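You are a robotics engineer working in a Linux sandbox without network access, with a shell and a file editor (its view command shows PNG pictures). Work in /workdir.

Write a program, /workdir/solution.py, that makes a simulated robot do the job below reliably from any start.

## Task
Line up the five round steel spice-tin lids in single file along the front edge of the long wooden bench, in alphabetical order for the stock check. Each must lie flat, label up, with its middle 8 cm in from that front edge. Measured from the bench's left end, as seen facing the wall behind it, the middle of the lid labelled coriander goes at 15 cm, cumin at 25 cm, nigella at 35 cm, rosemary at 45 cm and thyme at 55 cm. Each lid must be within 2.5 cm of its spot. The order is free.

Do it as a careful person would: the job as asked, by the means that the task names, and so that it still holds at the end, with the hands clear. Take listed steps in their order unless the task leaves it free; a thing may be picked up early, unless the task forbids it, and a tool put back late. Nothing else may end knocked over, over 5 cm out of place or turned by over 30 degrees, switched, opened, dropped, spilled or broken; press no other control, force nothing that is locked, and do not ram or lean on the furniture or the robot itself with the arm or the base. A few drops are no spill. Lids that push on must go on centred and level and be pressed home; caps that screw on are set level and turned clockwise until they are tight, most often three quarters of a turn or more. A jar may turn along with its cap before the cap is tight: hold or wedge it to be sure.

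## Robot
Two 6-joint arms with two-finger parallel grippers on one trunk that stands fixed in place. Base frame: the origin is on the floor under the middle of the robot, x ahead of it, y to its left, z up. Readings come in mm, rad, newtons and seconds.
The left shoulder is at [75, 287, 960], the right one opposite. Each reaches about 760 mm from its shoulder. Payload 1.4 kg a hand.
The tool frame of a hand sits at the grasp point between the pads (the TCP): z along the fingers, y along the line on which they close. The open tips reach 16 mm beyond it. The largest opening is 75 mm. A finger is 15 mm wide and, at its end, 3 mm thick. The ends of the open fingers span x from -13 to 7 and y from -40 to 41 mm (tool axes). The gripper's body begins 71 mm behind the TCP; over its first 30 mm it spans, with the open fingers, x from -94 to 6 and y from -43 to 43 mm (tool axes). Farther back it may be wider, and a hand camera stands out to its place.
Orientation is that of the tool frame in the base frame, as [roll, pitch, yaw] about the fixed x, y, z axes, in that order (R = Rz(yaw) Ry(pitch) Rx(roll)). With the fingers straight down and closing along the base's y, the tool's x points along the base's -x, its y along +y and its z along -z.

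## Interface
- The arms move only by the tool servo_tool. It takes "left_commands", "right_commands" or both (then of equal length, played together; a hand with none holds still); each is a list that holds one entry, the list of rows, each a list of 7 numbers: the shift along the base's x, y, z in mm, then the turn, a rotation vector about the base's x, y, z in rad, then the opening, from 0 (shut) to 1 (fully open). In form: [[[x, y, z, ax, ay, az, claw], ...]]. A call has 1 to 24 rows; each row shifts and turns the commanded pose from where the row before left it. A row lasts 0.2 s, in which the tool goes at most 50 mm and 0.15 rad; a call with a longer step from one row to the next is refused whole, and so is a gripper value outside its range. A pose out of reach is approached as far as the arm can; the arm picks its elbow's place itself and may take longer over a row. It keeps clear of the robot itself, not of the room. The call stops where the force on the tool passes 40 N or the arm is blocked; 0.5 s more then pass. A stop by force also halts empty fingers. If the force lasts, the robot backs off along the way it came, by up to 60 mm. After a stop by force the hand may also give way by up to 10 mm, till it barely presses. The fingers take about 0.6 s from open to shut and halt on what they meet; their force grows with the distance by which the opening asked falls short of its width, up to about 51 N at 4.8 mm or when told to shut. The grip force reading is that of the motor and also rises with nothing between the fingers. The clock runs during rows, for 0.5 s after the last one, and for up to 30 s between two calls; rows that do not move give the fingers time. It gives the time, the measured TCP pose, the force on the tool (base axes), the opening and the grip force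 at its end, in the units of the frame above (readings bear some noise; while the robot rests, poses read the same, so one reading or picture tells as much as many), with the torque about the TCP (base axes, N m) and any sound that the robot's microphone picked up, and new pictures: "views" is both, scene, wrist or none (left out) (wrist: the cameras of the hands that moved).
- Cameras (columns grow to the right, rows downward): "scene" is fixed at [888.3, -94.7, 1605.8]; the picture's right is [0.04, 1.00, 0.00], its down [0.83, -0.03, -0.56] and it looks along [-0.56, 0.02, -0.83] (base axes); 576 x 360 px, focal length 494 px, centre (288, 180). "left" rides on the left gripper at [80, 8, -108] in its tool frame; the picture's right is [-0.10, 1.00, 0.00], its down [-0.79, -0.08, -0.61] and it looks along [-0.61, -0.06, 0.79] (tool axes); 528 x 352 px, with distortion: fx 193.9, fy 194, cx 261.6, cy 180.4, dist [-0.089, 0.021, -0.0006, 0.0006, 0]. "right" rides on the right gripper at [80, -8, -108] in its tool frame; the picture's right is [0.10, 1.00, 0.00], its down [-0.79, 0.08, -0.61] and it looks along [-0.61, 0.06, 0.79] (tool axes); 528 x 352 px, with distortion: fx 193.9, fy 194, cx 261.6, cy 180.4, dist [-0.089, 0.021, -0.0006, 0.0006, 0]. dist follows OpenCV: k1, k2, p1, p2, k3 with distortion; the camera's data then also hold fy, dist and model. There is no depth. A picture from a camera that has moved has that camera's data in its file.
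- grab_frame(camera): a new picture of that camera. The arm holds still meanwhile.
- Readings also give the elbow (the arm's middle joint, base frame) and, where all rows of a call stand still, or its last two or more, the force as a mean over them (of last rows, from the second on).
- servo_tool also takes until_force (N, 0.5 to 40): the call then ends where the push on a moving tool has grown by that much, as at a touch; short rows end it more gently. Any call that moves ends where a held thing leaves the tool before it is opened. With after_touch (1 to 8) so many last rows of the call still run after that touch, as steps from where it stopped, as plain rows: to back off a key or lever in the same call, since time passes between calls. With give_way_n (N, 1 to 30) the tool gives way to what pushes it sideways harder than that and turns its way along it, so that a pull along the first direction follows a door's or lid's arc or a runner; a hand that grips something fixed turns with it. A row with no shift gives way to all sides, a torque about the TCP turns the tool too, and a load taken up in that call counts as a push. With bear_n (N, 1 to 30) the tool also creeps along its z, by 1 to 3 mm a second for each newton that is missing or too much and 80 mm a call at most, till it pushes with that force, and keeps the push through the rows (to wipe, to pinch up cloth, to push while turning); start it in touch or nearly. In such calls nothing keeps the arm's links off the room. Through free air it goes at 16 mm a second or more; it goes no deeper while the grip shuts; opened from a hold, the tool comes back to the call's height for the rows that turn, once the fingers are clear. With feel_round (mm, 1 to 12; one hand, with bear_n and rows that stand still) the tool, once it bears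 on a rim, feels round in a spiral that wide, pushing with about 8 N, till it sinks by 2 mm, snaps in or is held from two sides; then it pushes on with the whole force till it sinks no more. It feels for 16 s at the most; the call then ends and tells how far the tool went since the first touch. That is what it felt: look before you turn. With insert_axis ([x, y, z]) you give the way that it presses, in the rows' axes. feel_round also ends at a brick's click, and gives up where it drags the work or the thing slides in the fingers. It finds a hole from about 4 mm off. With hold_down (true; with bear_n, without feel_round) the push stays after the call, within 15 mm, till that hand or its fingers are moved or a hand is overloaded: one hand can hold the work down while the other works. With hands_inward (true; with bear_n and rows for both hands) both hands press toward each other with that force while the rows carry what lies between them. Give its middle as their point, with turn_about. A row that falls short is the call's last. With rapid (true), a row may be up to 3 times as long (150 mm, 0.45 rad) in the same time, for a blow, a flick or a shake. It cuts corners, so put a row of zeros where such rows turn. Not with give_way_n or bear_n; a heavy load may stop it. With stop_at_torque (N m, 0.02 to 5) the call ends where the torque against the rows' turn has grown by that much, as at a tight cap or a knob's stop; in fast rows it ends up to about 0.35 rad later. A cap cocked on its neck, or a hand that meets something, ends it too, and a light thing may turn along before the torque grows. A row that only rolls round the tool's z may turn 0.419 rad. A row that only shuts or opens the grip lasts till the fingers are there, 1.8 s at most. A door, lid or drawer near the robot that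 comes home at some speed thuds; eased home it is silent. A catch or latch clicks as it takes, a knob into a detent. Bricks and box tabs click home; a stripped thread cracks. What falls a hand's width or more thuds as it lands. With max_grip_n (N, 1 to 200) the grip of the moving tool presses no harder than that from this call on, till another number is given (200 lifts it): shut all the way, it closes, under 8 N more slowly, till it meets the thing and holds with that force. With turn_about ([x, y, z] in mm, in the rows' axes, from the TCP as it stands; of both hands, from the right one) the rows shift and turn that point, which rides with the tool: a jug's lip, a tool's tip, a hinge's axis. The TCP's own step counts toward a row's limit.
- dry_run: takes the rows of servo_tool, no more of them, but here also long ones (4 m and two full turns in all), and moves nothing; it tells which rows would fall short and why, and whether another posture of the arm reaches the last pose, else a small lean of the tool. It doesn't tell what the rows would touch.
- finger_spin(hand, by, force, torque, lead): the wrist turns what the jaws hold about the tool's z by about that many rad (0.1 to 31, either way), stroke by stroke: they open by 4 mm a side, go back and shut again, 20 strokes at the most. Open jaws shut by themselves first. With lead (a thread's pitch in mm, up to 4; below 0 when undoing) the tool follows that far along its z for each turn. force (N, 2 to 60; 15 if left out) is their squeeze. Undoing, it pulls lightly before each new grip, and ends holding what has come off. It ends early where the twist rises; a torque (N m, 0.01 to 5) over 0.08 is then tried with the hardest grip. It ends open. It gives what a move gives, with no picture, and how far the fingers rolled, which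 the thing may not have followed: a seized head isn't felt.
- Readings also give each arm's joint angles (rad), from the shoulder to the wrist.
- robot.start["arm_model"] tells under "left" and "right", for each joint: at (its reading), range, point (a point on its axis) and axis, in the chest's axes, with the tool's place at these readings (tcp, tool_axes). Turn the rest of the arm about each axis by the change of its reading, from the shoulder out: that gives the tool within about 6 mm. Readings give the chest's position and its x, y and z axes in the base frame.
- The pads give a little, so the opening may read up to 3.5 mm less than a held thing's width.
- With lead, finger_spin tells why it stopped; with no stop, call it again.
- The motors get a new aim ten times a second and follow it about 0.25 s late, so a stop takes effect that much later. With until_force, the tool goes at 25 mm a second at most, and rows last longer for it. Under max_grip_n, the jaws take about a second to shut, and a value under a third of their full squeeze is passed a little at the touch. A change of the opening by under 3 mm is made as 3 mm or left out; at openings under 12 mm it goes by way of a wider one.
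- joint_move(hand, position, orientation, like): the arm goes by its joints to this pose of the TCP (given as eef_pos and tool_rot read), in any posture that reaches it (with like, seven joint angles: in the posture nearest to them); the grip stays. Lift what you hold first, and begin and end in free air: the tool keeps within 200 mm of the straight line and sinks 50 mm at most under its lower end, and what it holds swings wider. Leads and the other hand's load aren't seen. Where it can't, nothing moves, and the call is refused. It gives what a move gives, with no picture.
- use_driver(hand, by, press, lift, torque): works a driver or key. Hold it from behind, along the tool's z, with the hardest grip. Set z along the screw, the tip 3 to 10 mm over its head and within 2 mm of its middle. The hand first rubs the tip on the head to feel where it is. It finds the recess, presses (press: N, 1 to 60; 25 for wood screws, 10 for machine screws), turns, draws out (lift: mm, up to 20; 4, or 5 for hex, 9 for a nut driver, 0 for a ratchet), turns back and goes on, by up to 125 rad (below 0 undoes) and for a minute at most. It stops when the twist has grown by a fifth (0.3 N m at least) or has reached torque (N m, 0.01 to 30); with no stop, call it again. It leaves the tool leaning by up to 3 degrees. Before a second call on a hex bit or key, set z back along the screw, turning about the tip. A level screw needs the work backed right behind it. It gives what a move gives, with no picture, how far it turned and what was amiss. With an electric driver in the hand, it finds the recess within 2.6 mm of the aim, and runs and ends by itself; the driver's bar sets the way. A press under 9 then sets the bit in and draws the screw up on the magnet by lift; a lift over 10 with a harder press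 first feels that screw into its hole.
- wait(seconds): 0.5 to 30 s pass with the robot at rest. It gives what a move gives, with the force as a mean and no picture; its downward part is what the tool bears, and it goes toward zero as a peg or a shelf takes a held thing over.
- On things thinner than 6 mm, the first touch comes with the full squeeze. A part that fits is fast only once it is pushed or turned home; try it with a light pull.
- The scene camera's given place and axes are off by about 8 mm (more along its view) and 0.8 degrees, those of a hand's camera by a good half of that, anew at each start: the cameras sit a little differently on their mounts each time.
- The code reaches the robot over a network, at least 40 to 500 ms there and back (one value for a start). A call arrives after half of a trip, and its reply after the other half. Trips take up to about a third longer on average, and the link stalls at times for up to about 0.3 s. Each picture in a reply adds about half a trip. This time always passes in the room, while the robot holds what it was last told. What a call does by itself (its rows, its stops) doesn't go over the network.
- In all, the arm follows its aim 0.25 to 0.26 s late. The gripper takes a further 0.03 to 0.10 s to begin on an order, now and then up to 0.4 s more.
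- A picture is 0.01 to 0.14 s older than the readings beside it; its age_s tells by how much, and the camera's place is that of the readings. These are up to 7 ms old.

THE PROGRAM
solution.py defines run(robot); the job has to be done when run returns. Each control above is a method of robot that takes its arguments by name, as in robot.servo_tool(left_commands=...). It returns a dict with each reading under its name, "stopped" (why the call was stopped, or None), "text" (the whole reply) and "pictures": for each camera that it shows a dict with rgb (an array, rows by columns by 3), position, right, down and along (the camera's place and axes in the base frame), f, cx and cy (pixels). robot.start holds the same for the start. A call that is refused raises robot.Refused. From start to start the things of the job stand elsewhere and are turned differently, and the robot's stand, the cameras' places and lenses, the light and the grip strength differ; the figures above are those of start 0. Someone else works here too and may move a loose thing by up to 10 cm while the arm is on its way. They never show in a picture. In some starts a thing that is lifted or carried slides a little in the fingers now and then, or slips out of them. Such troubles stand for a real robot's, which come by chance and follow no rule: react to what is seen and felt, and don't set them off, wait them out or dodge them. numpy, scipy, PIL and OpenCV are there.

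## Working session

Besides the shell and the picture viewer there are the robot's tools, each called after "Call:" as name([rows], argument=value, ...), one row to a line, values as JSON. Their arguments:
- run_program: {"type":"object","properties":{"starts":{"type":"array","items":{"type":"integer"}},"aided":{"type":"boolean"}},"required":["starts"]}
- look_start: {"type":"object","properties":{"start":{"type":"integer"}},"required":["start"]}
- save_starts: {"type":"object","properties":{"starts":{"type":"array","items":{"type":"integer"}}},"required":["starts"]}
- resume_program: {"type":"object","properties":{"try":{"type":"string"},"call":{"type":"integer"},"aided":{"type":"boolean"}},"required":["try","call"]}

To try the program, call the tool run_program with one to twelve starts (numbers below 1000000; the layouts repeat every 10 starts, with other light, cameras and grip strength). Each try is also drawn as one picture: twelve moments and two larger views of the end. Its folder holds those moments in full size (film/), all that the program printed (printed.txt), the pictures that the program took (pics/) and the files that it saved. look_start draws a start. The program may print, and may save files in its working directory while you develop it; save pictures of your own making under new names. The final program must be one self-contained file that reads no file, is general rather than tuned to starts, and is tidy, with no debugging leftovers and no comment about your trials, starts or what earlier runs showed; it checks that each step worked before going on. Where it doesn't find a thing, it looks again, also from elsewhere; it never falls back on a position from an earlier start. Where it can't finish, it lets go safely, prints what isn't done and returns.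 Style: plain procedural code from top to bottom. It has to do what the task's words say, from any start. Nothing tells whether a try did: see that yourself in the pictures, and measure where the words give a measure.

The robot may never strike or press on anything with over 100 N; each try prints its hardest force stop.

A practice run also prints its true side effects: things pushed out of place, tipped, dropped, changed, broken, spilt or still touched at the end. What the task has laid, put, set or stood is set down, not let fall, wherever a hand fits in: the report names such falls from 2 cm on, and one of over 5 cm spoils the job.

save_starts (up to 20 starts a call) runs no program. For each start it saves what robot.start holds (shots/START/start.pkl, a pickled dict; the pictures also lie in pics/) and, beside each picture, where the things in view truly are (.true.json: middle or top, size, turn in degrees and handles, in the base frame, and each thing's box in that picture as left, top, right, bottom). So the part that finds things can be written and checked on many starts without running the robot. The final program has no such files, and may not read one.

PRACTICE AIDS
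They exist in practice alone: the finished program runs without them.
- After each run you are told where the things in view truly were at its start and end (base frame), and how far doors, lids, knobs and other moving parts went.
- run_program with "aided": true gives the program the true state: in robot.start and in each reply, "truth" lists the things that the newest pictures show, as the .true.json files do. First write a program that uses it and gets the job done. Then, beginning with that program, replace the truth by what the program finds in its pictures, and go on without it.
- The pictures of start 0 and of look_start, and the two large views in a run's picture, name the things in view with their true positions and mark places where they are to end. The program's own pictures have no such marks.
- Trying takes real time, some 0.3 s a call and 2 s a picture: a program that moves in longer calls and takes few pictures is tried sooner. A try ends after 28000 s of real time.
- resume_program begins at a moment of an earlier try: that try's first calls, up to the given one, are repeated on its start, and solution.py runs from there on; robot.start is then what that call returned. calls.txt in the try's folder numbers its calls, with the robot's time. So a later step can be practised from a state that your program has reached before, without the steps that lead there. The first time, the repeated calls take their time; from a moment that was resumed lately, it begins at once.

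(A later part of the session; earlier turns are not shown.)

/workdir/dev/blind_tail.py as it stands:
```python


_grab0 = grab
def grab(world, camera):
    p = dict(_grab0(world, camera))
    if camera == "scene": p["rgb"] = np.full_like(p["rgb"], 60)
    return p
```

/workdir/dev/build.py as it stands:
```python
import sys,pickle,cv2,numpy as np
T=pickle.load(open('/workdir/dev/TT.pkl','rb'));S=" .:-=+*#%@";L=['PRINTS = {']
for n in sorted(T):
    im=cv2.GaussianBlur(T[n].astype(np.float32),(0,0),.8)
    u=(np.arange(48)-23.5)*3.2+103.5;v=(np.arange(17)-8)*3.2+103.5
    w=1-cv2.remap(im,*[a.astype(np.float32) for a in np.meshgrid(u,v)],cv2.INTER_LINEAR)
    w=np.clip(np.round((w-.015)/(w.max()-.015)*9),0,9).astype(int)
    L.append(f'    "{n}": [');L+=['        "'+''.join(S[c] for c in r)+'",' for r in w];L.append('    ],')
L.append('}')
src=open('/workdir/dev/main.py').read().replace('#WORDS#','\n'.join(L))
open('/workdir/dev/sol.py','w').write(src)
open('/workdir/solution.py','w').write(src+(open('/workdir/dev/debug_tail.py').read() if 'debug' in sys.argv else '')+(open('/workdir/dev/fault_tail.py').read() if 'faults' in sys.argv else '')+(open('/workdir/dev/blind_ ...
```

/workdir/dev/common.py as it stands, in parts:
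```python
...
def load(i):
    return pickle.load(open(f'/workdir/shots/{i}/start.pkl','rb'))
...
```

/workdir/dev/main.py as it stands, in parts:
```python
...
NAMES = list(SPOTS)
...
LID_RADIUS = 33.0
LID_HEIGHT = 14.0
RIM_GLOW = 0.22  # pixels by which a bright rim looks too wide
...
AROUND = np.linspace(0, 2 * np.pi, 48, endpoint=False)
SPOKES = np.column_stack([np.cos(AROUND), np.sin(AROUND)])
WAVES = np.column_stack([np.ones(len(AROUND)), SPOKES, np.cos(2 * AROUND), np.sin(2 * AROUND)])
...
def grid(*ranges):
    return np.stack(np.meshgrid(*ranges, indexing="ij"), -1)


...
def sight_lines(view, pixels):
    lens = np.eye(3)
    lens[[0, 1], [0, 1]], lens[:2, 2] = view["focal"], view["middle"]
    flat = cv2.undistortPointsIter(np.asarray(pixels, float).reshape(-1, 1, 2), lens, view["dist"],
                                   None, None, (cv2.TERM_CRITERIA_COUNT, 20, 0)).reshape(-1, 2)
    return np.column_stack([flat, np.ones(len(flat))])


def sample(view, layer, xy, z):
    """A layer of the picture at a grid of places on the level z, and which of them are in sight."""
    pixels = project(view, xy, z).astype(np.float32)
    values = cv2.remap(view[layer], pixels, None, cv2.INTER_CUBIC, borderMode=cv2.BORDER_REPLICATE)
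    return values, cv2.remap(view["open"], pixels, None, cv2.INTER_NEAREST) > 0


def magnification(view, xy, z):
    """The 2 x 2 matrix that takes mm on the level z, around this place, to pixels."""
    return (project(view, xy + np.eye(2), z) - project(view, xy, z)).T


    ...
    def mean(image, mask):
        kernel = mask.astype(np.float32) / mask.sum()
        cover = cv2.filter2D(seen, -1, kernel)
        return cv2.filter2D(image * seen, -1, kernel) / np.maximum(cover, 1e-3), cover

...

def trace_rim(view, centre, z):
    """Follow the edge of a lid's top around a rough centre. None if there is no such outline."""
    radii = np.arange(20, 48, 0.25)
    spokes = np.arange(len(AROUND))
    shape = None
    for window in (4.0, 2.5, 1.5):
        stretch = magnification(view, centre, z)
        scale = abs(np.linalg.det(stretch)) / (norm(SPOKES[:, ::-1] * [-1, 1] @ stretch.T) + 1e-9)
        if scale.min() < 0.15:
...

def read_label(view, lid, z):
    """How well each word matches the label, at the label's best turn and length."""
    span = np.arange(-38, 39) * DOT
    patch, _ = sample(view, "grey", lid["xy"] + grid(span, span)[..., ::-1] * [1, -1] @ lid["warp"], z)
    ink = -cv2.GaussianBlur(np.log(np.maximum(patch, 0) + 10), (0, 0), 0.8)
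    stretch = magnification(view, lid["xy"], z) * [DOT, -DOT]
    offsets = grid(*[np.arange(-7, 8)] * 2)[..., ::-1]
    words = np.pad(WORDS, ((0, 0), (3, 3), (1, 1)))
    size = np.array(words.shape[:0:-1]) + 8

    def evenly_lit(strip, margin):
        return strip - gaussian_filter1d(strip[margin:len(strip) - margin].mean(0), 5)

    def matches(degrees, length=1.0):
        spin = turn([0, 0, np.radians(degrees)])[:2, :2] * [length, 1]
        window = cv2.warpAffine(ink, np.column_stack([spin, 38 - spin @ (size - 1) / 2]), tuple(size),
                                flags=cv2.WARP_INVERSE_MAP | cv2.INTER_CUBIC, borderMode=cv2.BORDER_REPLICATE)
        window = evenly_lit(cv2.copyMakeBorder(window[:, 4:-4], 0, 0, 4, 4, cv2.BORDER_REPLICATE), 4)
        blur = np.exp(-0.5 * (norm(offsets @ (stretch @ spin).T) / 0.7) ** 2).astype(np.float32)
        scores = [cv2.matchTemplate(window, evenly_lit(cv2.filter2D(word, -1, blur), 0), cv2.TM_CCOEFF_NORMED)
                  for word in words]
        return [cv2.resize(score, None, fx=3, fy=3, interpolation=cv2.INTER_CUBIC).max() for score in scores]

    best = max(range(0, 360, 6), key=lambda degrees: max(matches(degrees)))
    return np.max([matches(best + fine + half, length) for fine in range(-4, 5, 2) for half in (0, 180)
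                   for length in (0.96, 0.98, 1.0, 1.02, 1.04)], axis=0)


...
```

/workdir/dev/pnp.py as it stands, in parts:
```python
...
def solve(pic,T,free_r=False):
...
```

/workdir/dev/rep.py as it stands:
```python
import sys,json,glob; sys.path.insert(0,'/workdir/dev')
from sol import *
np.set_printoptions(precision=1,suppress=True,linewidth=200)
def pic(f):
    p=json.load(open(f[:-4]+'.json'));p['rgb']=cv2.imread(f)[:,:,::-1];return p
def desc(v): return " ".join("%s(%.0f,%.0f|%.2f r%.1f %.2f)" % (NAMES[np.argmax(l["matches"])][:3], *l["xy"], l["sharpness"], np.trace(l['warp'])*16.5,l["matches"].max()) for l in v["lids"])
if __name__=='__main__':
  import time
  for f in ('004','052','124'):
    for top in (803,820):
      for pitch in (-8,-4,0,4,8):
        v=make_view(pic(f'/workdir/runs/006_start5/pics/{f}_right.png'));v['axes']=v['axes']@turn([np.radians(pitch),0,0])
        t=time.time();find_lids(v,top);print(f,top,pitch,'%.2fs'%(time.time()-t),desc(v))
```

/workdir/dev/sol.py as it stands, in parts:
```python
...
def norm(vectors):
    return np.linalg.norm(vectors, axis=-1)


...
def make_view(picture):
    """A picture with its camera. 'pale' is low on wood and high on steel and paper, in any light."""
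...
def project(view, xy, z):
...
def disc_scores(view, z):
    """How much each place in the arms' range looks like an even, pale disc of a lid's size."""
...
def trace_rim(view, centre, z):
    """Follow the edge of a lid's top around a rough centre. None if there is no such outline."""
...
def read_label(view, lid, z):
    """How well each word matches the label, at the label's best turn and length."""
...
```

View /workdir/dev/o.png

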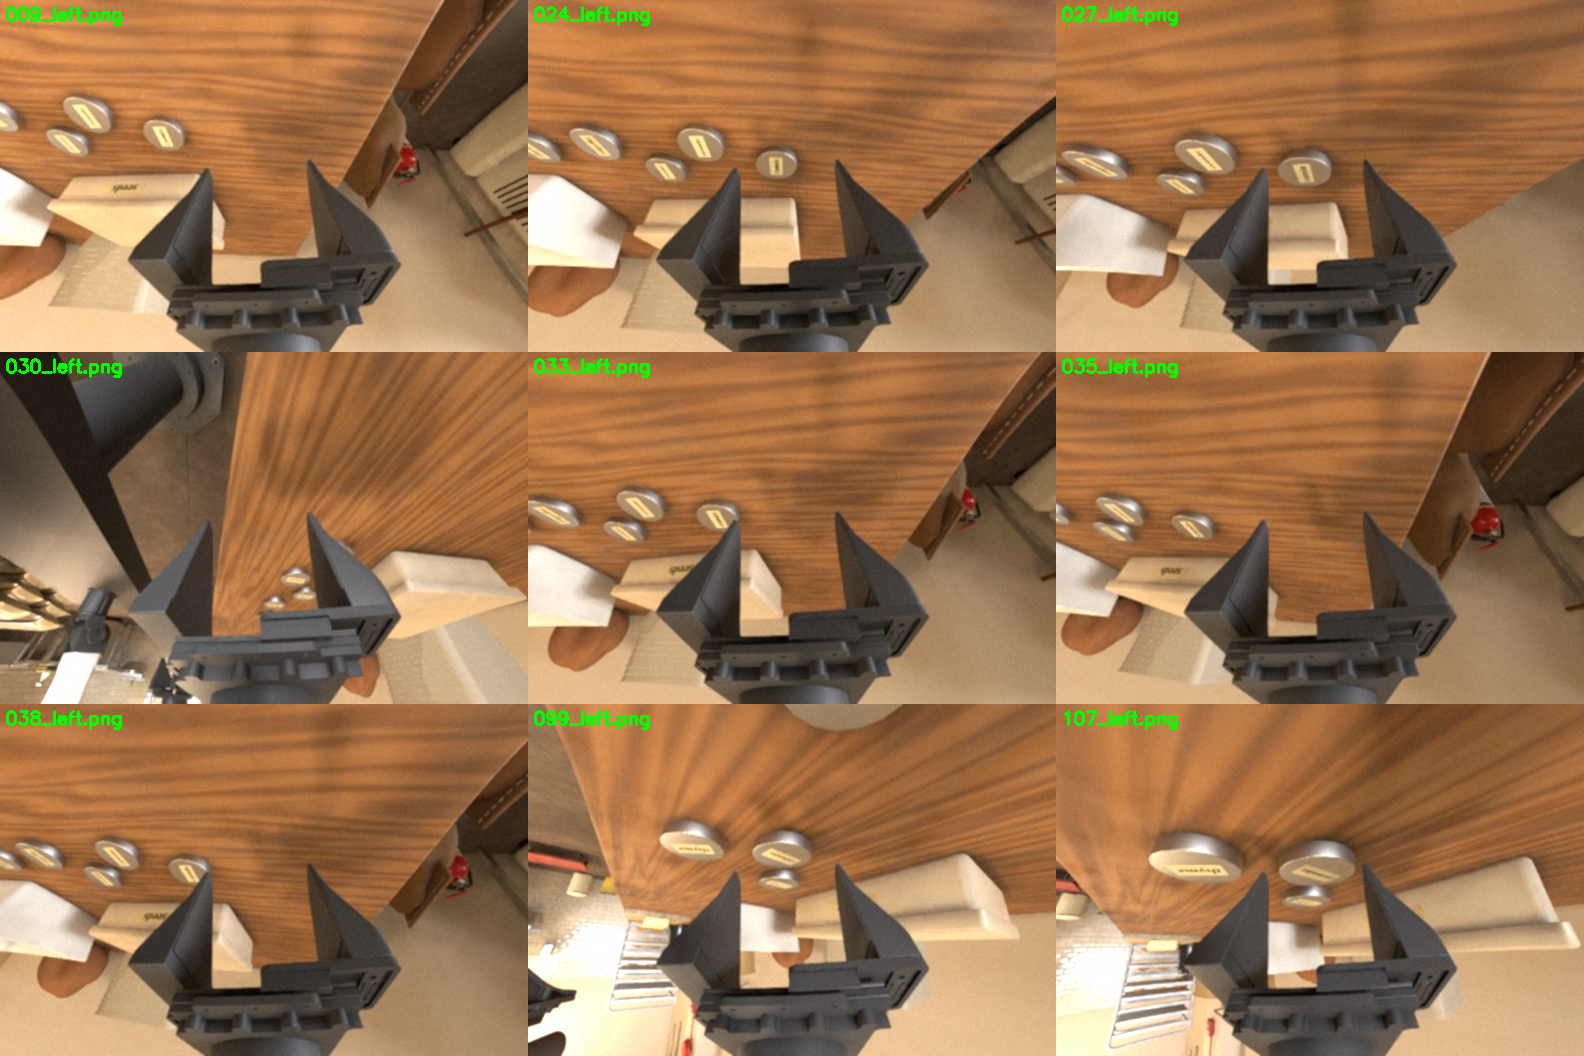

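```bash
cd /workdir; cat > dev/why.py <<'E'
import sys,pickle; sys.path.insert(0,'/workdir/dev')
from rep import *
import sol
def views(d):
    V=pickle.load(open(d+'/views.pkl','rb'));fs=sorted(f for f in glob.glob(d+'/pics/*.png') if 'scene' not in f and not f.split('/')[-1].startswith('000'))
    assert len(V)==len(fs),(len(V),len(fs))
    for s,f in zip(V,fs):
        v=make_view(pic(f));v['nominal']=(v['pos'],v['axes']);v.update({k:s[k] for k in ('pos','axes','tip','tool','mount','tip_in_camera','top','name')});v['hand']=None;v['found']=s['lids']
        v['open']=np.unpackbits(s['open'])[:v['red'].size].reshape(v['red'].shape);v['f']=f
        yield v
def cands(v,z):
    points,score=disc_scores(v,z)
    for _ in range(8):
        at=np.unravel_index(np.argmax(score),score.shape);sc=score[at]
        if sc<0.02:break
        score[norm(points-points[at])<45]=0
        lid=trace_rim(v,points[at],z)
        if lid: lid['matches']=read_label(v,lid,z)
        yield points[at],sc,lid
if __name__=='__main__':
  d=sys.argv[1];tiles=[]
  for v in views(d):
    n=v['f'].split('/')[-1][:3]
    if n not in sys.argv[2:]: continue
    z=v['top']+14;print(n)
    im=cv2.resize(cv2.imread(v['f']),None,fx=3,fy=3,interpolation=cv2.INTER_CUBIC)
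    pale=cv2.resize(np.clip((v['pale']+.7)*330,0,255).astype(np.uint8),None,fx=3,fy=3,interpolation=cv2.INTER_CUBIC)
    for p,sc,lid in cands(v,z):
        print('  ',p,'%.2f'%sc,lid and 'xy %s sharp %.2f share %.2f warp %s match %.2f'%(lid['xy'],lid['sharpness'],lid['share'],(lid['warp']*33).ravel()[[0,1,3]],lid['matches'].max()))
        if lid:
            r=lid['lines']@v['axes'].T;e=v['pos'][:2]+r[:,:2]*((z-v['pos'][2])/r[:,2:])
            for q in project(v,e,z): cv2.circle(im,tuple(np.round(q*3+1).astype(int)),1,(0,255,0),-1)
    tiles.append(np.hstack([im[240:660,:840],cv2.cvtColor(pale,8)[240:660,:840]]))
  cv2.imwrite('/workdir/dev/o.png',np.vstack(tiles))
E
python3 dev/why.py runs/012_start128 009 024 027 033
```

```text
009
   [683. 434.] 0.25 None
   [479. -91.] 0.23 xy [480.  -91.9] sharp 0.49 share 0.83 warp [31.8 -0.  33.4] match 0.28
   [536.   2.] 0.22 xy [534.7   1.7] sharp 0.47 share 0.85 warp [33.  -0.2 33. ] match 0.84
   [ 518. -160.] 0.22 xy [ 518.6 -160.8] sharp 0.38 share 0.71 warp [28.5  1.2 30.4] match 0.32
   [656. 518.] 0.17 xy [658.1 510.4] sharp 0.25 share 0.56 warp [30.7 -0.9 32.1] match 0.44
   [620. 488.] 0.16 None
   [ 587. -346.] 0.14 None
   [ 806. -565.] 0.12 None
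024
   [ 524. -271.] 0.24 xy [ 524.5 -271.6] sharp 0.43 share 0.85 warp [30.8 -1.2 34.3] match 0.37
   [ 530. -121.] 0.22 xy [ 528.4 -121.5] sharp 0.52 share 0.88 warp [33.4 -1.  33.1] match 0.85
   [ 578. -193.] 0.21 xy [ 577.9 -191.8] sharp 0.39 share 0.83 warp [30.9 -0.7 32.7] match 0.25
   [569. -13.] 0.20 xy [568.1 -13.5] sharp 0.46 share 0.88 warp [34.9 -0.1 33.3] match 0.89
   [ 623. -406.] 0.11 None
   [ 536. -358.] 0.09 None
   [686.  -4.] 0.08 None
   [ 812. -346.] 0.07 None
027
   [ 530. -121.] 0.20 xy [ 529.3 -120.3] sharp 0.49 share 0.77 warp [36.8 -3.1 36. ] match 0.27
   [569. -13.] 0.19 xy [570.7 -14.1] sharp 0.46 share 0.83 warp [32.7  0.4 32.8] match 0.96
   [ 587. -196.] 0.18 xy [ 589.8 -197.7] sharp 0.29 share 0.83 warp [30.3 -0.2 32.3] match 0.67
   [ 536. -280.] 0.16 xy [ 537.  -282.5] sharp 0.30 share 0.94 warp [31.  -0.1 32. ] match 0.82
   [ 638. -409.] 0.11 None
   [683.   2.] 0.08 None
   [ 698. -403.] 0.07 None
   [857.  26.] 0.07 None
033
   [ 524. -109.] 0.22 xy [ 524.1 -109.1] sharp 0.45 share 0.81 warp [32.8 -1.2 32.5] match 0.33
   [569. -13.] 0.21 xy [567.4 -12.6] sharp 0.43 share 0.73 warp [32.9 -1.5 33.1] match 0.85
   [ 512. -238.] 0.20 xy [ 515.5 -234.6] sharp 0.37 share 0.79 warp [27.9 -3.4 29.2] match 0.65
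   [ 572. -172.] 0.20 xy [ 569.6 -170.7] sharp 0.33 share 0.75 warp [28.4 -1.  31.8] match 0.62
   [581. 464.] 0.18 None
   [ 602. -352.] 0.12 None
   [785. 392.] 0.10 None
   [761.  11.] 0.10 None
```

View /workdir/dev/o.png

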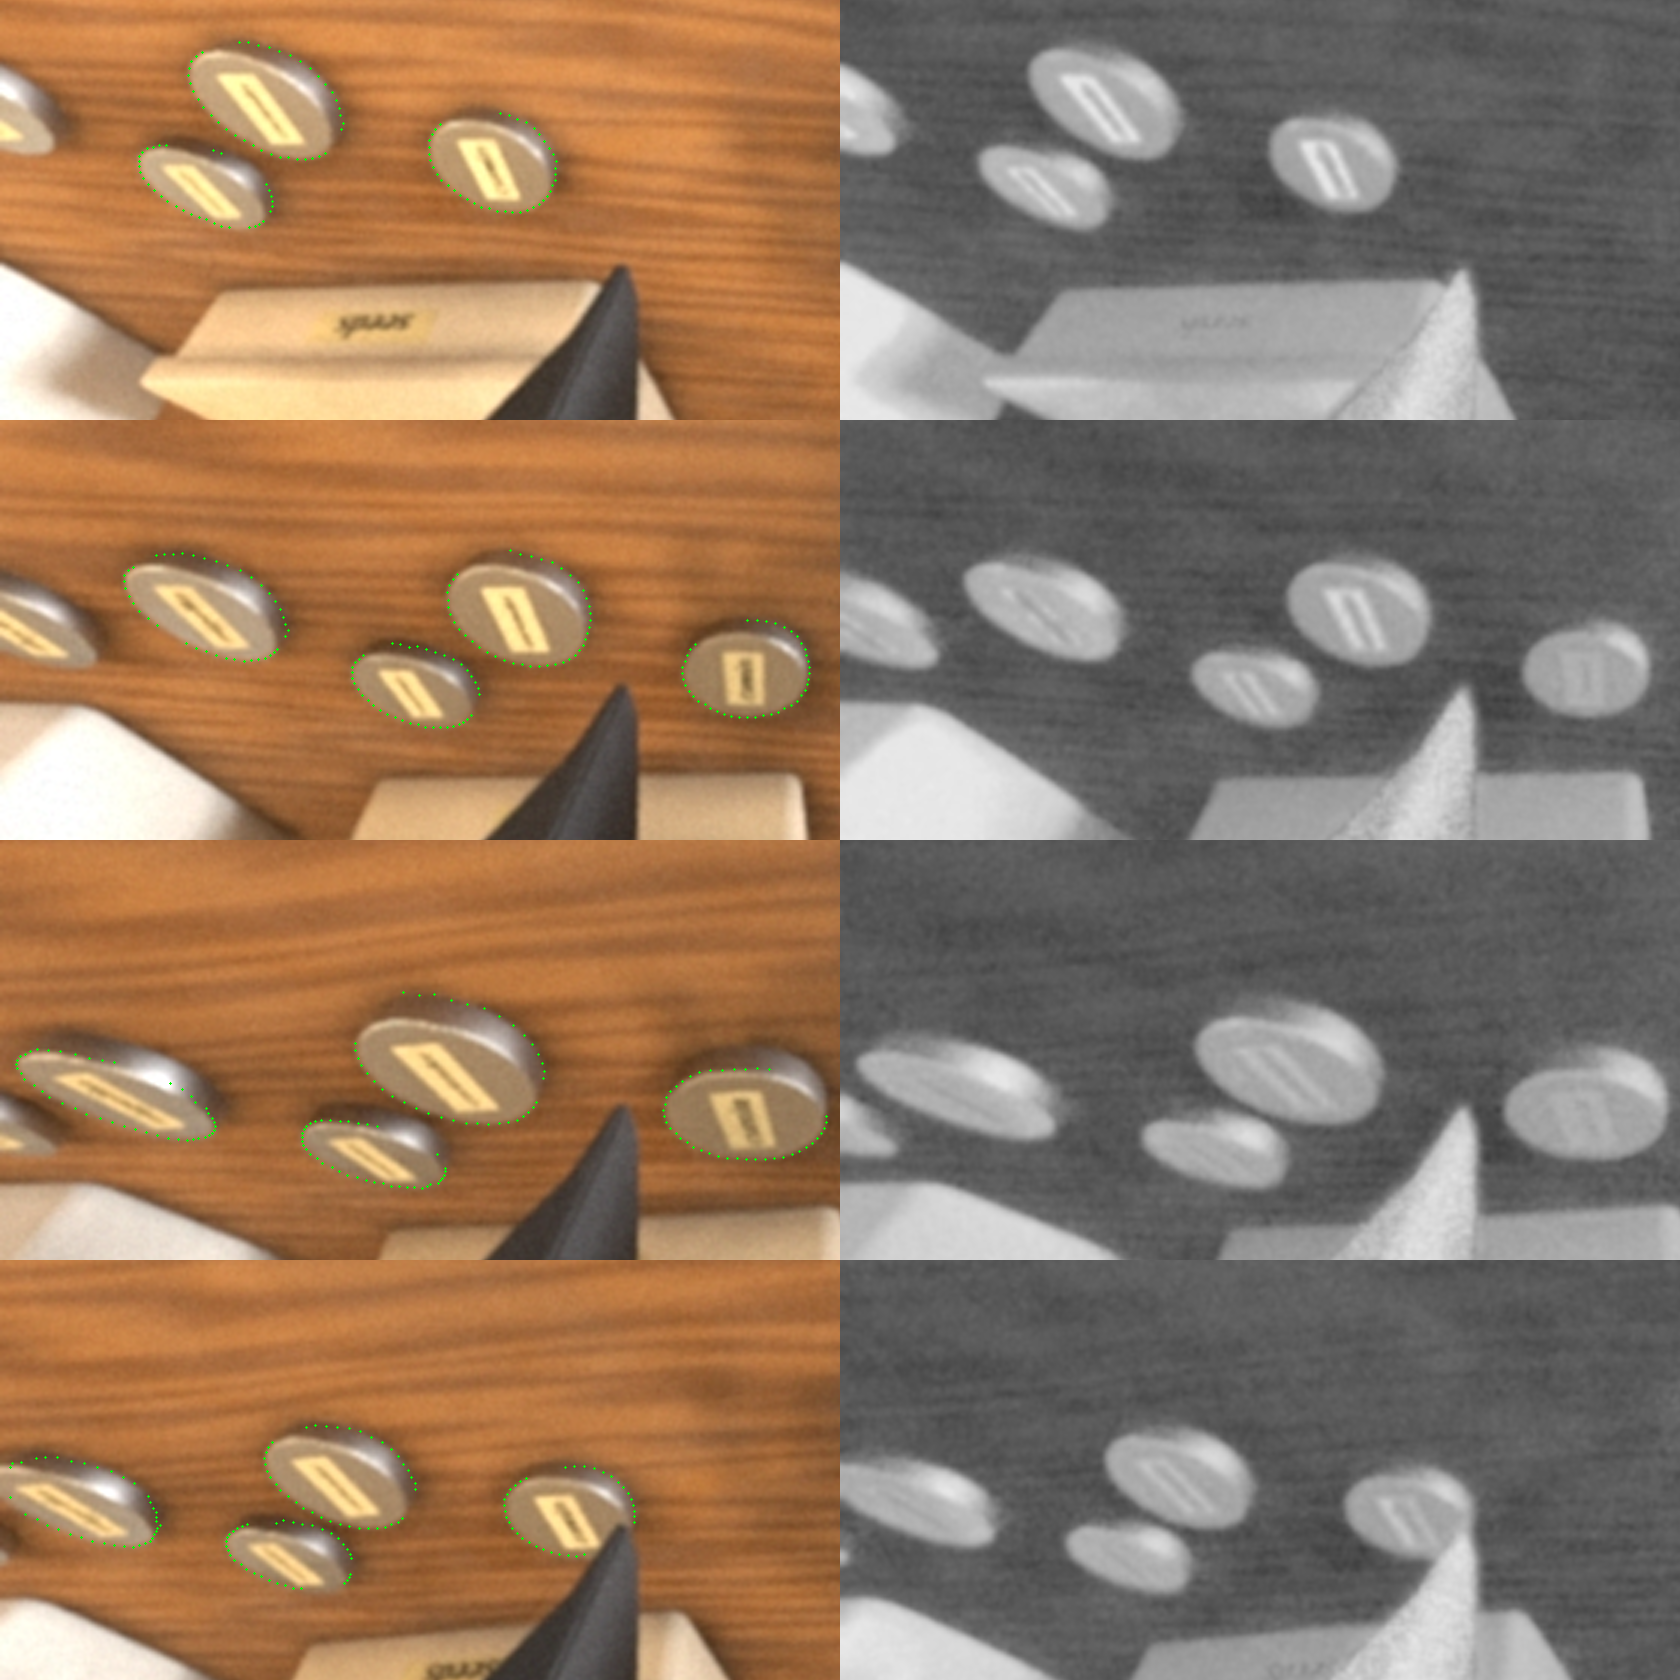

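```bash
cd /workdir; cat > dev/sym.py <<'E'
import sys; sys.path.insert(0,'/workdir/dev')
from why import *
def one(d):
    out={'left':[],'right':[]}
    try:
      for k,v in enumerate(views(d)):
        if k>9: break
        for p,sc,lid in cands(v,v['top']+14):
            if lid and sc>0.09 and lid['sharpness']>0.3 and 380<lid['xy'][0]<670 and -450<lid['xy'][1]<400 and lid['share']>0.65:
                out[v['name']].append(lid['matches'].max())
    except AssertionError as e: return d,str(e)
    return d.split('/')[-1],' '.join('%s n%d low%d med%.2f'%(n[0],len(m),np.sum(np.array(m)<0.78),np.median(m)) for n,m in out.items())
if __name__=='__main__':
    from multiprocessing import Pool
    with Pool(2) as P:
        for r in P.imap(one,sorted(glob.glob('runs/00[89]_start*')+glob.glob('runs/01[012]_start*'))): print(*r,flush=True)
E
time OMP_NUM_THREADS=1 python3 dev/sym.py
```

```text
008_start10 l n9 low0 med0.95 r n16 low1 med0.97
008_start11 l n12 low0 med0.97 r n13 low0 med0.95
008_start12 l n10 low0 med0.94 r n13 low1 med0.97
008_start13 l n20 low2 med0.96 r n10 low0 med0.97
008_start14 l n11 low1 med0.96 r n13 low0 med0.97
008_start15 l n15 low1 med0.96 r n10 low0 med0.96
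008_start16 l n13 low0 med0.97 r n14 low1 med0.96
008_start17 l n19 low2 med0.95 r n11 low0 med0.96
008_start18 l n10 low1 med0.95 r n17 low1 med0.97
008_start19 l n17 low1 med0.95 r n12 low1 med0.98
008_start5 l n19 low2 med0.96 r n8 low0 med0.95
008_start8 l n10 low0 med0.96 r n17 low1 med0.97
009_start20 l n11 low0 med0.94 r n13 low1 med0.96
009_start21 l n12 low1 med0.95 r n13 low0 med0.97
009_start22 l n12 low0 med0.97 r n12 low0 med0.97
009_start23 l n20 low2 med0.96 r n10 low0 med0.97
009_start24 l n11 low0 med0.96 r n14 low0 med0.95
009_start25 l n19 low2 med0.95 r n12 low2 med0.91
009_start26 l n13 low0 med0.96 r n14 low1 med0.97
009_start27 l n17 low1 med0.94 r n11 low1 med0.94
009_start28 l n8 low0 med0.95 r n19 low1 med0.97
009_start29 l n14 low1 med0.96 r n13 low0 med0.98
009_start30 l n18 low3 med0.93 r n13 low1 med0.96
009_start31 l n14 low1 med0.96 r n14 low1 med0.96
010_start100 l n9 low3 med0.95 r n14 low0 med0.97
010_start101 l n10 low2 med0.95 r n17 low0 med0.98
010_start102 l n17 low1 med0.95 r n7 low0 med0.95
010_start103 l n22 low1 med0.96 r n7 low1 med0.93
010_start104 l n9 low0 med0.96 r n18 low0 med0.96
010_start105 l n23 low2 med0.96 r n8 low1 med0.96
010_start106 l n12 low0 med0.95 r n18 low0 med0.97
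010_start107 l n21 low1 med0.96 r n5 low0 med0.97
010_start108 l n6 low4 med0.58 r n12 low1 med0.96
010_start109 l n8 low1 med0.97 r n16 low0 med0.97
011_start104 l n12 low0 med0.96 r n13 low0 med0.96
011_start107 l n22 low2 med0.97 r n5 low0 med0.97
011_start110 l n16 low2 med0.91 r n8 low0 med0.97
011_start111 l n9 low1 med0.95 r n12 low0 med0.97
011_start112 l n14 low1 med0.96 r n14 low0 med0.96
011_start113 l n16 low1 med0.97 r n9 low0 med0.95
011_start114 l n12 low0 med0.96 r n13 low0 med0.96
011_start115 l n26 low2 med0.96 r n6 low0 med0.97
011_start116 l n8 low1 med0.95 r n20 low0 med0.96
011_start117 l n23 low0 med0.94 r n8 low0 med0.96
011_start118 l n11 low0 med0.94 r n18 low0 med0.98
011_start119 l n16 low0 med0.96 r n12 low0 med0.96
012_start120 l n15 low0 med0.95 r n10 low0 med0.97
012_start121 l n11 low0 med0.95 r n10 low0 med0.96
012_start123 l n12 low1 med0.95 r n9 low0 med0.96
012_start127 l n18 low1 med0.96 r n7 low0 med0.95
012_start128 l n16 low11 med0.58 r n12 low1 med0.97
real	6m13.264s
user	11m43.253s
sys	0m24.389s
```

```bash
cd /workdir; python3 - <<'E'
p='/workdir/dev/main.py';s=open(p).read()
a=s.index('def trace_rim(');b=s.index('def read_label(')
s=s[:a]+'''def trace_rim(view, centre, z, far_side):
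    """Follow the edge of a lid's top around a rough centre. None if there is no such outline.

    With far_side, the part is left out where the lid's wall shows, which may shine like its top.
    """
    radii = np.arange(20, 48, 0.25)
    spokes = np.arange(len(AROUND))
    toward = view["pos"][:2] - centre
    used = SPOKES @ toward < (0.3 if far_side else 2) * norm(toward)
    ovals = [0.0] if far_side else np.arange(-3, 4, 1.5)
    stiffness = np.diag([0, 0, 0, far_side, far_side]) + 1e-3 * np.eye(5)
    if far_side:
        centre = centre - toward * LID_HEIGHT / (view["pos"][2] - z) / 4
    shape = None
    for window in (4.0, 2.5, 1.5):
        stretch = magnification(view, centre, z)
        scale = abs(np.linalg.det(stretch)) / (norm(SPOKES[:, ::-1] * [-1, 1] @ stretch.T) + 1e-9)
        if scale.min() < 0.15:
            return None
        pale, seen = sample(view, "pale", centre + SPOKES[:, None] * radii[:, None], z)
        seen = (cv2.erode(seen.astype(np.uint8), np.ones((1, 9))) > 0) & used[:, None]
        pale = gaussian_filter1d(pale, 0.5, axis=0, mode="wrap")
        fall = -4 * gaussian_filter1d(pale, 2.0, axis=1, order=1, mode="nearest") * seen
        fall /= np.minimum(scale, 1.2)[:, None]
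        if shape is None:
            tries = grid(np.arange(28, 39.0), *[np.arange(-8, 9.0)] * 2, ovals, ovals).reshape(-1, 5)
            index = np.clip((tries @ WAVES.T - radii[0]) * 4, 0, len(radii) - 1).astype(int)
            votes = np.clip(gaussian_filter1d(fall, 3, axis=1), 0, 0.06)
            shape = tries[np.argmax(votes[spokes, index].sum(1))]
        off = (radii - (WAVES @ shape)[:, None]) * np.minimum(scale, 1)[:, None]
        best = np.argmax(fall * np.exp(-0.5 * (off / window) ** 2), axis=1)
        near = np.abs(radii - radii[best, None]) * scale[:, None] < 1.5
        weight = (np.maximum(fall - 0.5 * fall[spokes, best, None], 0) + 1e-9) * near
        found = weight @ radii / weight.sum(1)
        strong = fall[spokes, best] > 0.012
        for _ in range(5):
            trust = strong * scale ** 2 / (1 + ((found - WAVES @ shape) * scale / (0.3 * window)) ** 4)
            shape = np.linalg.solve(WAVES.T * trust @ WAVES + stiffness, WAVES.T * trust @ found + 1e-3 * shape)
        good = strong & (np.abs(found - WAVES @ shape) * scale < 0.8)
        edge = centre + SPOKES * found[:, None]
        centre = centre + shape[1:3]
        shape[1:3] = 0
    radius, oval, skew = shape[0] - RIM_GLOW / scale.mean(), shape[3], shape[4]
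    if good.mean() < 0.5 or abs(radius - LID_RADIUS) > 6 or np.hypot(oval, skew) > 4.5:
        return None
    return {"xy": centre, "sharpness": scale.min(), "share": good[used].mean(), "scales": scale[good],
            "lines": sight_lines(view, project(view, edge[good], z)),
            "warp": np.array([[radius + oval, skew], [skew, radius - oval]]) / LID_RADIUS}


'''+s[b:]
open(p,'w').write(s)
E
python3 dev/build.py debug
cat > dev/two.py <<'E'
import sys; sys.path.insert(0,'/workdir/dev')
from why import views
from rep import *
import pickle
def both(v,z):
    points,score=disc_scores(v,z)
    for _ in range(9):
        at=np.unravel_index(np.argmax(score),score.shape);sc=score[at]
        if sc<0.02:break
        score[norm(points-points[at])<45]=0
        r=[]
        for far in (False,True):
            lid=trace_rim(v,points[at],z,far)
            if lid: lid['matches']=read_label(v,lid,z)
            r.append(lid)
        if r[0] or r[1]: yield points[at],sc,r
def one(d):
    out=[]
    for k,v in enumerate(views(d)):
        if k>11: break
        for p,sc,r in both(v,v['top']+14): out.append((v['f'],p,sc,r))
    return out
if __name__=='__main__':
    from multiprocessing import Pool
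    with Pool(2) as P: R=sum(P.map(one,['runs/'+d for d in '012_start128 010_start108 010_start100 011_start110 009_start30 009_start25 009_start21 009_start27 008_start12 009_start24'.split()]),[])
    pickle.dump(R,open('dev/two.pkl','wb'))
    f=lambda l:'%s s%.2f sh%.2f w%s m%.2f %s'%(l['xy'],l['sharpness'],l['share'],(l['warp']*33).ravel()[[0,1,3]],l['matches'].max(),NAMES[l['matches'].argmax()][:3]) if l else 'None'
    for n,p,sc,r in R:
        if 'start128' in n and 'left' in n: print(n[-12:-9],f(r[0]),'|',f(r[1]))
E
time OMP_NUM_THREADS=1 python3 dev/two.py
```

```text
009 [685.8 439.5] s0.25 sh0.54 w[33.2  1.8 26.3] m0.46 cum | None
009 [480.  -91.9] s0.49 sh0.83 w[31.8 -0.  33.4] m0.28 cum | [480.7 -94.6] s0.48 sh1.00 w[31.2  0.8 30.6] m0.85 cor
009 [534.7   1.7] s0.47 sh0.85 w[33.  -0.2 33. ] m0.84 cor | [535.5   0.7] s0.47 sh1.00 w[32.5  0.5 31.9] m0.88 cor
009 [ 518.6 -160.8] s0.38 sh0.71 w[28.5  1.2 30.4] m0.32 cum | [ 518.8 -162.1] s0.38 sh1.00 w[29.4  0.6 29. ] m0.20 nig
009 [658.1 510.4] s0.25 sh0.56 w[30.7 -0.9 32.1] m0.44 cum | None
009 [618.2 483.5] s0.28 sh0.52 w[36.2  3.1 36.5] m0.58 cum | None
024 [ 524.5 -271.6] s0.43 sh0.85 w[30.8 -1.2 34.3] m0.37 cum | [ 525.7 -274.3] s0.42 sh0.96 w[30.2  0.6 30.7] m0.82 ros
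024 [ 528.4 -121.5] s0.52 sh0.88 w[33.4 -1.  33.1] m0.85 cor | [ 530.6 -123. ] s0.51 sh1.00 w[31.6  0.5 31.8] m0.96 cor
024 [ 577.9 -191.8] s0.39 sh0.83 w[30.9 -0.7 32.7] m0.25 cum | [ 579.5 -194.3] s0.38 sh1.00 w[29.9  0.6 30.2] m0.84 ros
024 [568.1 -13.5] s0.46 sh0.88 w[34.9 -0.1 33.3] m0.89 cor | [569.5 -13.8] s0.45 sh1.00 w[33.1  0.4 33.3] m0.92 cum
027 [ 529.3 -120.3] s0.49 sh0.77 w[36.8 -3.1 36. ] m0.27 cum | [ 534.3 -124.4] s0.47 sh1.00 w[32.5  0.  32.8] m0.95 cor
027 [570.7 -14.1] s0.46 sh0.83 w[32.7  0.4 32.8] m0.96 cum | [570.5 -14. ] s0.46 sh1.00 w[33.   0.3 32.9] m0.96 cum
027 [ 589.8 -197.7] s0.29 sh0.83 w[30.3 -0.2 32.3] m0.67 ros | [ 590.7 -198.4] s0.28 sh1.00 w[30.7  0.3 31.2] m0.80 ros
027 [ 537.  -282.5] s0.30 sh0.94 w[31.  -0.1 32. ] m0.82 nig | [ 537.4 -283.1] s0.30 sh1.00 w[30.9  0.2 31.3] m0.86 nig
030 [529.4 -95.5] s0.24 sh0.69 w[27.9 -2.8 33.5] m0.32 cum | None
033 [ 524.1 -109.1] s0.45 sh0.81 w[32.8 -1.2 32.5] m0.33 cum | [ 525.8 -112.2] s0.44 sh1.00 w[31.4  0.2 29.4] m0.85 cor
033 [567.4 -12.6] s0.43 sh0.73 w[32.9 -1.5 33.1] m0.85 cor | None
033 [ 515.5 -234.6] s0.37 sh0.79 w[27.9 -3.4 29.2] m0.65 cum | None
033 [ 569.6 -170.7] s0.33 sh0.75 w[28.4 -1.  31.8] m0.62 cum | [ 571.7 -173.9] s0.33 sh0.93 w[28.9  0.4 28.2] m0.24 cum
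033 [587.6 457.7] s0.25 sh0.54 w[28.3 -2.  30.3] m0.30 thy | None
033 [646.3 421. ] s0.22 sh0.54 w[32.8  1.  31.1] m0.46 cum | None
035 [553.9   0.3] s0.38 sh0.83 w[31.3 -1.3 31.6] m0.48 cum | [556.4  -1.5] s0.37 sh0.90 w[30.2  0.3 29.9] m0.35 cor
035 [511.1 -82.9] s0.38 sh0.79 w[28.4 -1.3 31.9] m0.68 cum | [513.9 -87.1] s0.37 sh0.90 w[28.6  0.3 27.7] m0.29 cum
035 [618.2 428.9] s0.28 sh0.58 w[28.5  2.6 27.3] m0.56 cum | None
035 [ 552.9 -135.4] s0.29 sh0.79 w[27.5 -1.2 29.1] m0.70 cum | None
038 [592.4 487.2] s0.23 sh0.60 w[30.8 -1.1 36. ] m0.74 thy | None
038 [626.8 511.2] s0.20 sh0.62 w[30.1  2.3 35.9] m0.37 nig | None
038 [ 543.5 -115. ] s0.34 sh0.79 w[37.1 -4.2 34. ] m0.54 cum | None
038 [675.7 450.4] s0.18 sh0.52 w[29.1  2.2 31.6] m0.49 cum | None
038 [629.7 419. ] s0.22 sh0.58 w[33.   3.5 27.9] m0.84 nig | None
real	2m43.020s
user	4m20.046s
sys	0m6.742s
```

```bash
cd /workdir; python3 - <<'E'
import pickle,numpy as np,json
np.set_printoptions(precision=2,suppress=True,linewidth=200)
R=pickle.load(open('dev/two.pkl','rb'))
q=[0,2,10,50,90,98,100]
ok=[(n,r) for n,p,sc,r in R if r[0] and r[1] and r[0]['matches'].max()>0.9 and 'start128' not in n]
print(len(ok),'dm',np.percentile([r[1]['matches'].max()-r[0]['matches'].max() for n,r in ok],q))
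print('dxy',np.percentile([np.linalg.norm(r[1]['xy']-r[0]['xy']) for n,r in ok],q))
print('dr',np.percentile([(np.trace(r[1]['warp'])-np.trace(r[0]['warp']))*16.5 for n,r in ok],q))
print('rescued or much better:')
for n,p,sc,r in R:
    m=[l['matches'].max() if l else 0 for l in r]
    if m[1]>0.78 and m[1]>m[0]+0.04 and 'start128' not in n: print(n[9:].replace('/pics',''),r[1]['xy'].round(),'sc %.2f s%.2f sh%.2f'%(sc,r[1]['sharpness'],r[1]['share']),np.array(m))
print('low share accepted:')
for n,p,sc,r in R:
    if r[0] and r[0]['matches'].max()>0.78 and r[0]['share']<0.66: print(n[9:].replace('/pics',''),r[0]['xy'].round(),'sc %.2f s%.2f sh%.2f m%.2f'%(sc,r[0]['sharpness'],r[0]['share'],r[0]['matches'].max()),r[1] and r[1]['matches'].max().round(2))
E
```

```text
214 dm [-0.36 -0.01 -0.    0.    0.02  0.04  0.05]
dxy [0.03 0.05 0.11 0.39 1.09 2.95 7.1 ]
dr [-5.83 -1.79 -0.64 -0.2   0.14  0.29  0.53]
rescued or much better:
start108/007_right.png [549. -23.] sc 0.19 s0.30 sh0.97 [0.89 0.94]
start108/012_left.png [ 507. -283.] sc 0.24 s0.40 sh1.00 [0.41 0.91]
start108/012_left.png [ 509. -134.] sc 0.22 s0.48 sh1.00 [0.74 0.91]
start108/012_left.png [548. -25.] sc 0.21 s0.42 sh1.00 [0.84 0.92]
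start108/015_left.png [ 515. -136.] sc 0.19 s0.47 sh1.00 [0.31 0.95]
start108/015_left.png [ 573. -209.] sc 0.17 s0.29 sh0.93 [0.44 0.85]
start108/024_left.png [579. -11.] sc 0.16 s0.29 sh1.00 [0.   0.94]
start108/024_left.png [ 540. -113.] sc 0.16 s0.27 sh0.86 [0.83 0.92]
start100/004_right.png [ 530. -349.] sc 0.26 s0.49 sh1.00 [0.84 0.97]
start100/012_left.png [ 519. -231.] sc 0.24 s0.36 sh1.00 [0.59 0.97]
start100/018_left.png [526. -58.] sc 0.21 s0.40 sh1.00 [0.29 0.94]
start100/018_left.png [ 584. -140.] sc 0.20 s0.27 sh1.00 [0.43 0.88]
start100/020_left.png [528. -60.] sc 0.20 s0.34 sh1.00 [0.37 0.95]
start100/020_left.png [ 586. -142.] sc 0.20 s0.24 sh1.00 [0.54 0.78]
start100/026_right.png [565.  54.] sc 0.17 s0.19 sh0.93 [0.71 0.85]
start100/028_right.png [526. -54.] sc 0.19 s0.25 sh0.90 [0.8  0.89]
start100/049_right.png [ 586. -137.] sc 0.17 s0.21 sh0.97 [0.83 0.9 ]
start100/068_left.png [525. -58.] sc 0.15 s0.34 sh0.89 [0.86 0.91]
start110/012_left.png [ 535. -346.] sc 0.22 s0.27 sh1.00 [0.81 0.86]
start110/024_left.png [528. -59.] sc 0.19 s0.37 sh1.00 [0.88 0.92]
start110/030_left.png [528. -57.] sc 0.16 s0.34 sh0.86 [0.68 0.78]
start30/012_left.png [ 529. -345.] sc 0.23 s0.30 sh1.00 [0.44 0.91]
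start30/018_left.png [526. -59.] sc 0.20 s0.39 sh1.00 [0.39 0.94]
start30/018_left.png [ 585. -141.] sc 0.19 s0.27 sh1.00 [0.82 0.88]
start30/020_left.png [540. -67.] sc 0.17 s0.31 sh0.93 [0.9  0.95]
start30/020_left.png [ 606. -158.] sc 0.16 s0.21 sh1.00 [0.76 0.89]
start30/028_left.png [525. -59.] sc 0.14 s0.32 sh0.90 [0.77 0.87]
start30/033_left.png [524. -59.] sc 0.15 s0.35 sh0.89 [0.82 0.89]
start30/053_right.png [525. -54.] sc 0.19 s0.26 sh1.00 [0.8  0.87]
start30/056_right.png [525. -55.] sc 0.18 s0.26 sh0.93 [0.76 0.84]
start25/004_right.png [572. 361.] sc 0.21 s0.26 sh1.00 [0.81 0.89]
start25/011_left.png [540. -43.] sc 0.23 s0.27 sh1.00 [0.84 0.89]
start25/022_left.png [531.  75.] sc 0.22 s0.27 sh1.00 [0.88 0.93]
start25/077_left.png [592. 159.] sc 0.19 s0.35 sh1.00 [0.89 0.94]
start25/080_left.png [592. 158.] sc 0.18 s0.29 sh0.93 [0.79 0.9 ]
start21/004_right.png [ 597. -218.] sc 0.26 s0.54 sh0.83 [0.86 0.97]
start21/004_right.png [626. 181.] sc 0.20 s0.25 sh0.90 [0.88 0.93]
start21/007_right.png [626. 180.] sc 0.21 s0.30 sh0.90 [0.89 0.94]
start21/011_left.png [ 586. -101.] sc 0.23 s0.38 sh1.00 [0.51 0.93]
start21/020_right.png [640. -12.] sc 0.21 s0.23 sh0.96 [0.77 0.84]
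start21/040_right.png [583.  75.] sc 0.21 s0.27 sh0.96 [0.81 0.86]
start21/080_left.png [643. -12.] sc 0.16 s0.19 sh0.93 [0.81 0.9 ]
start27/004_right.png [546. 302.] sc 0.22 s0.34 sh1.00 [0.76 0.83]
start27/020_left.png [542. -12.] sc 0.17 s0.24 sh0.90 [0.6  0.79]
start27/022_left.png [533. 104.] sc 0.20 s0.31 sh0.97 [0.87 0.93]
start12/004_right.png [608. 256.] sc 0.20 s0.24 sh0.93 [0.91 0.96]
start12/025_left.png [580. -17.] sc 0.18 s0.21 sh0.93 [0.72 0.85]
start12/044_right.png [639.  70.] sc 0.19 s0.21 sh0.90 [0.82 0.87]
start12/065_right.png [474. 230.] sc 0.16 s0.24 sh0.90 [0.78 0.92]
start12/088_left.png [639.  68.] sc 0.18 s0.27 sh0.86 [0.83 0.94]
start24/026_right.png [566. 100.] sc 0.16 s0.16 sh0.86 [0.61 0.86]
start24/028_right.png [529. -14.] sc 0.18 s0.23 sh0.96 [0.8  0.87]
start24/050_right.png [592. -98.] sc 0.15 s0.19 sh0.93 [0.84 0.91]
start24/065_left.png [ 589. -100.] sc 0.18 s0.22 sh1.00 [0.81 0.89]
low share accepted:
start128/038_left.png [630. 419.] sc 0.12 s0.22 sh0.58 m0.84 None
start128/042_right.png [ 590. -205.] sc 0.19 s0.70 sh0.60 m0.99 None
start108/021_left.png [599. 396.] sc 0.11 s0.35 sh0.50 m0.80 None
start108/055_right.png [541. -14.] sc 0.18 s0.31 sh0.60 m0.94 None
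start100/018_left.png [ 525. -224.] sc 0.17 s0.28 sh0.65 m0.92 None
start100/020_left.png [ 527. -223.] sc 0.16 s0.25 sh0.62 m0.80 None
start100/020_left.png [591. 424.] sc 0.15 s0.31 sh0.65 m0.83 None
start30/020_left.png [595. 426.] sc 0.15 s0.29 sh0.52 m0.86 None
start21/040_right.png [639. -10.] sc 0.21 s0.28 sh0.65 m0.83 None
start12/011_left.png [615. 390.] sc 0.13 s0.34 sh0.50 m0.79 None
start24/020_left.png [582. 406.] sc 0.11 s0.34 sh0.54 m0.83 None
start24/065_left.png [432.  34.] sc 0.22 s1.14 sh0.60 m0.97 None
```

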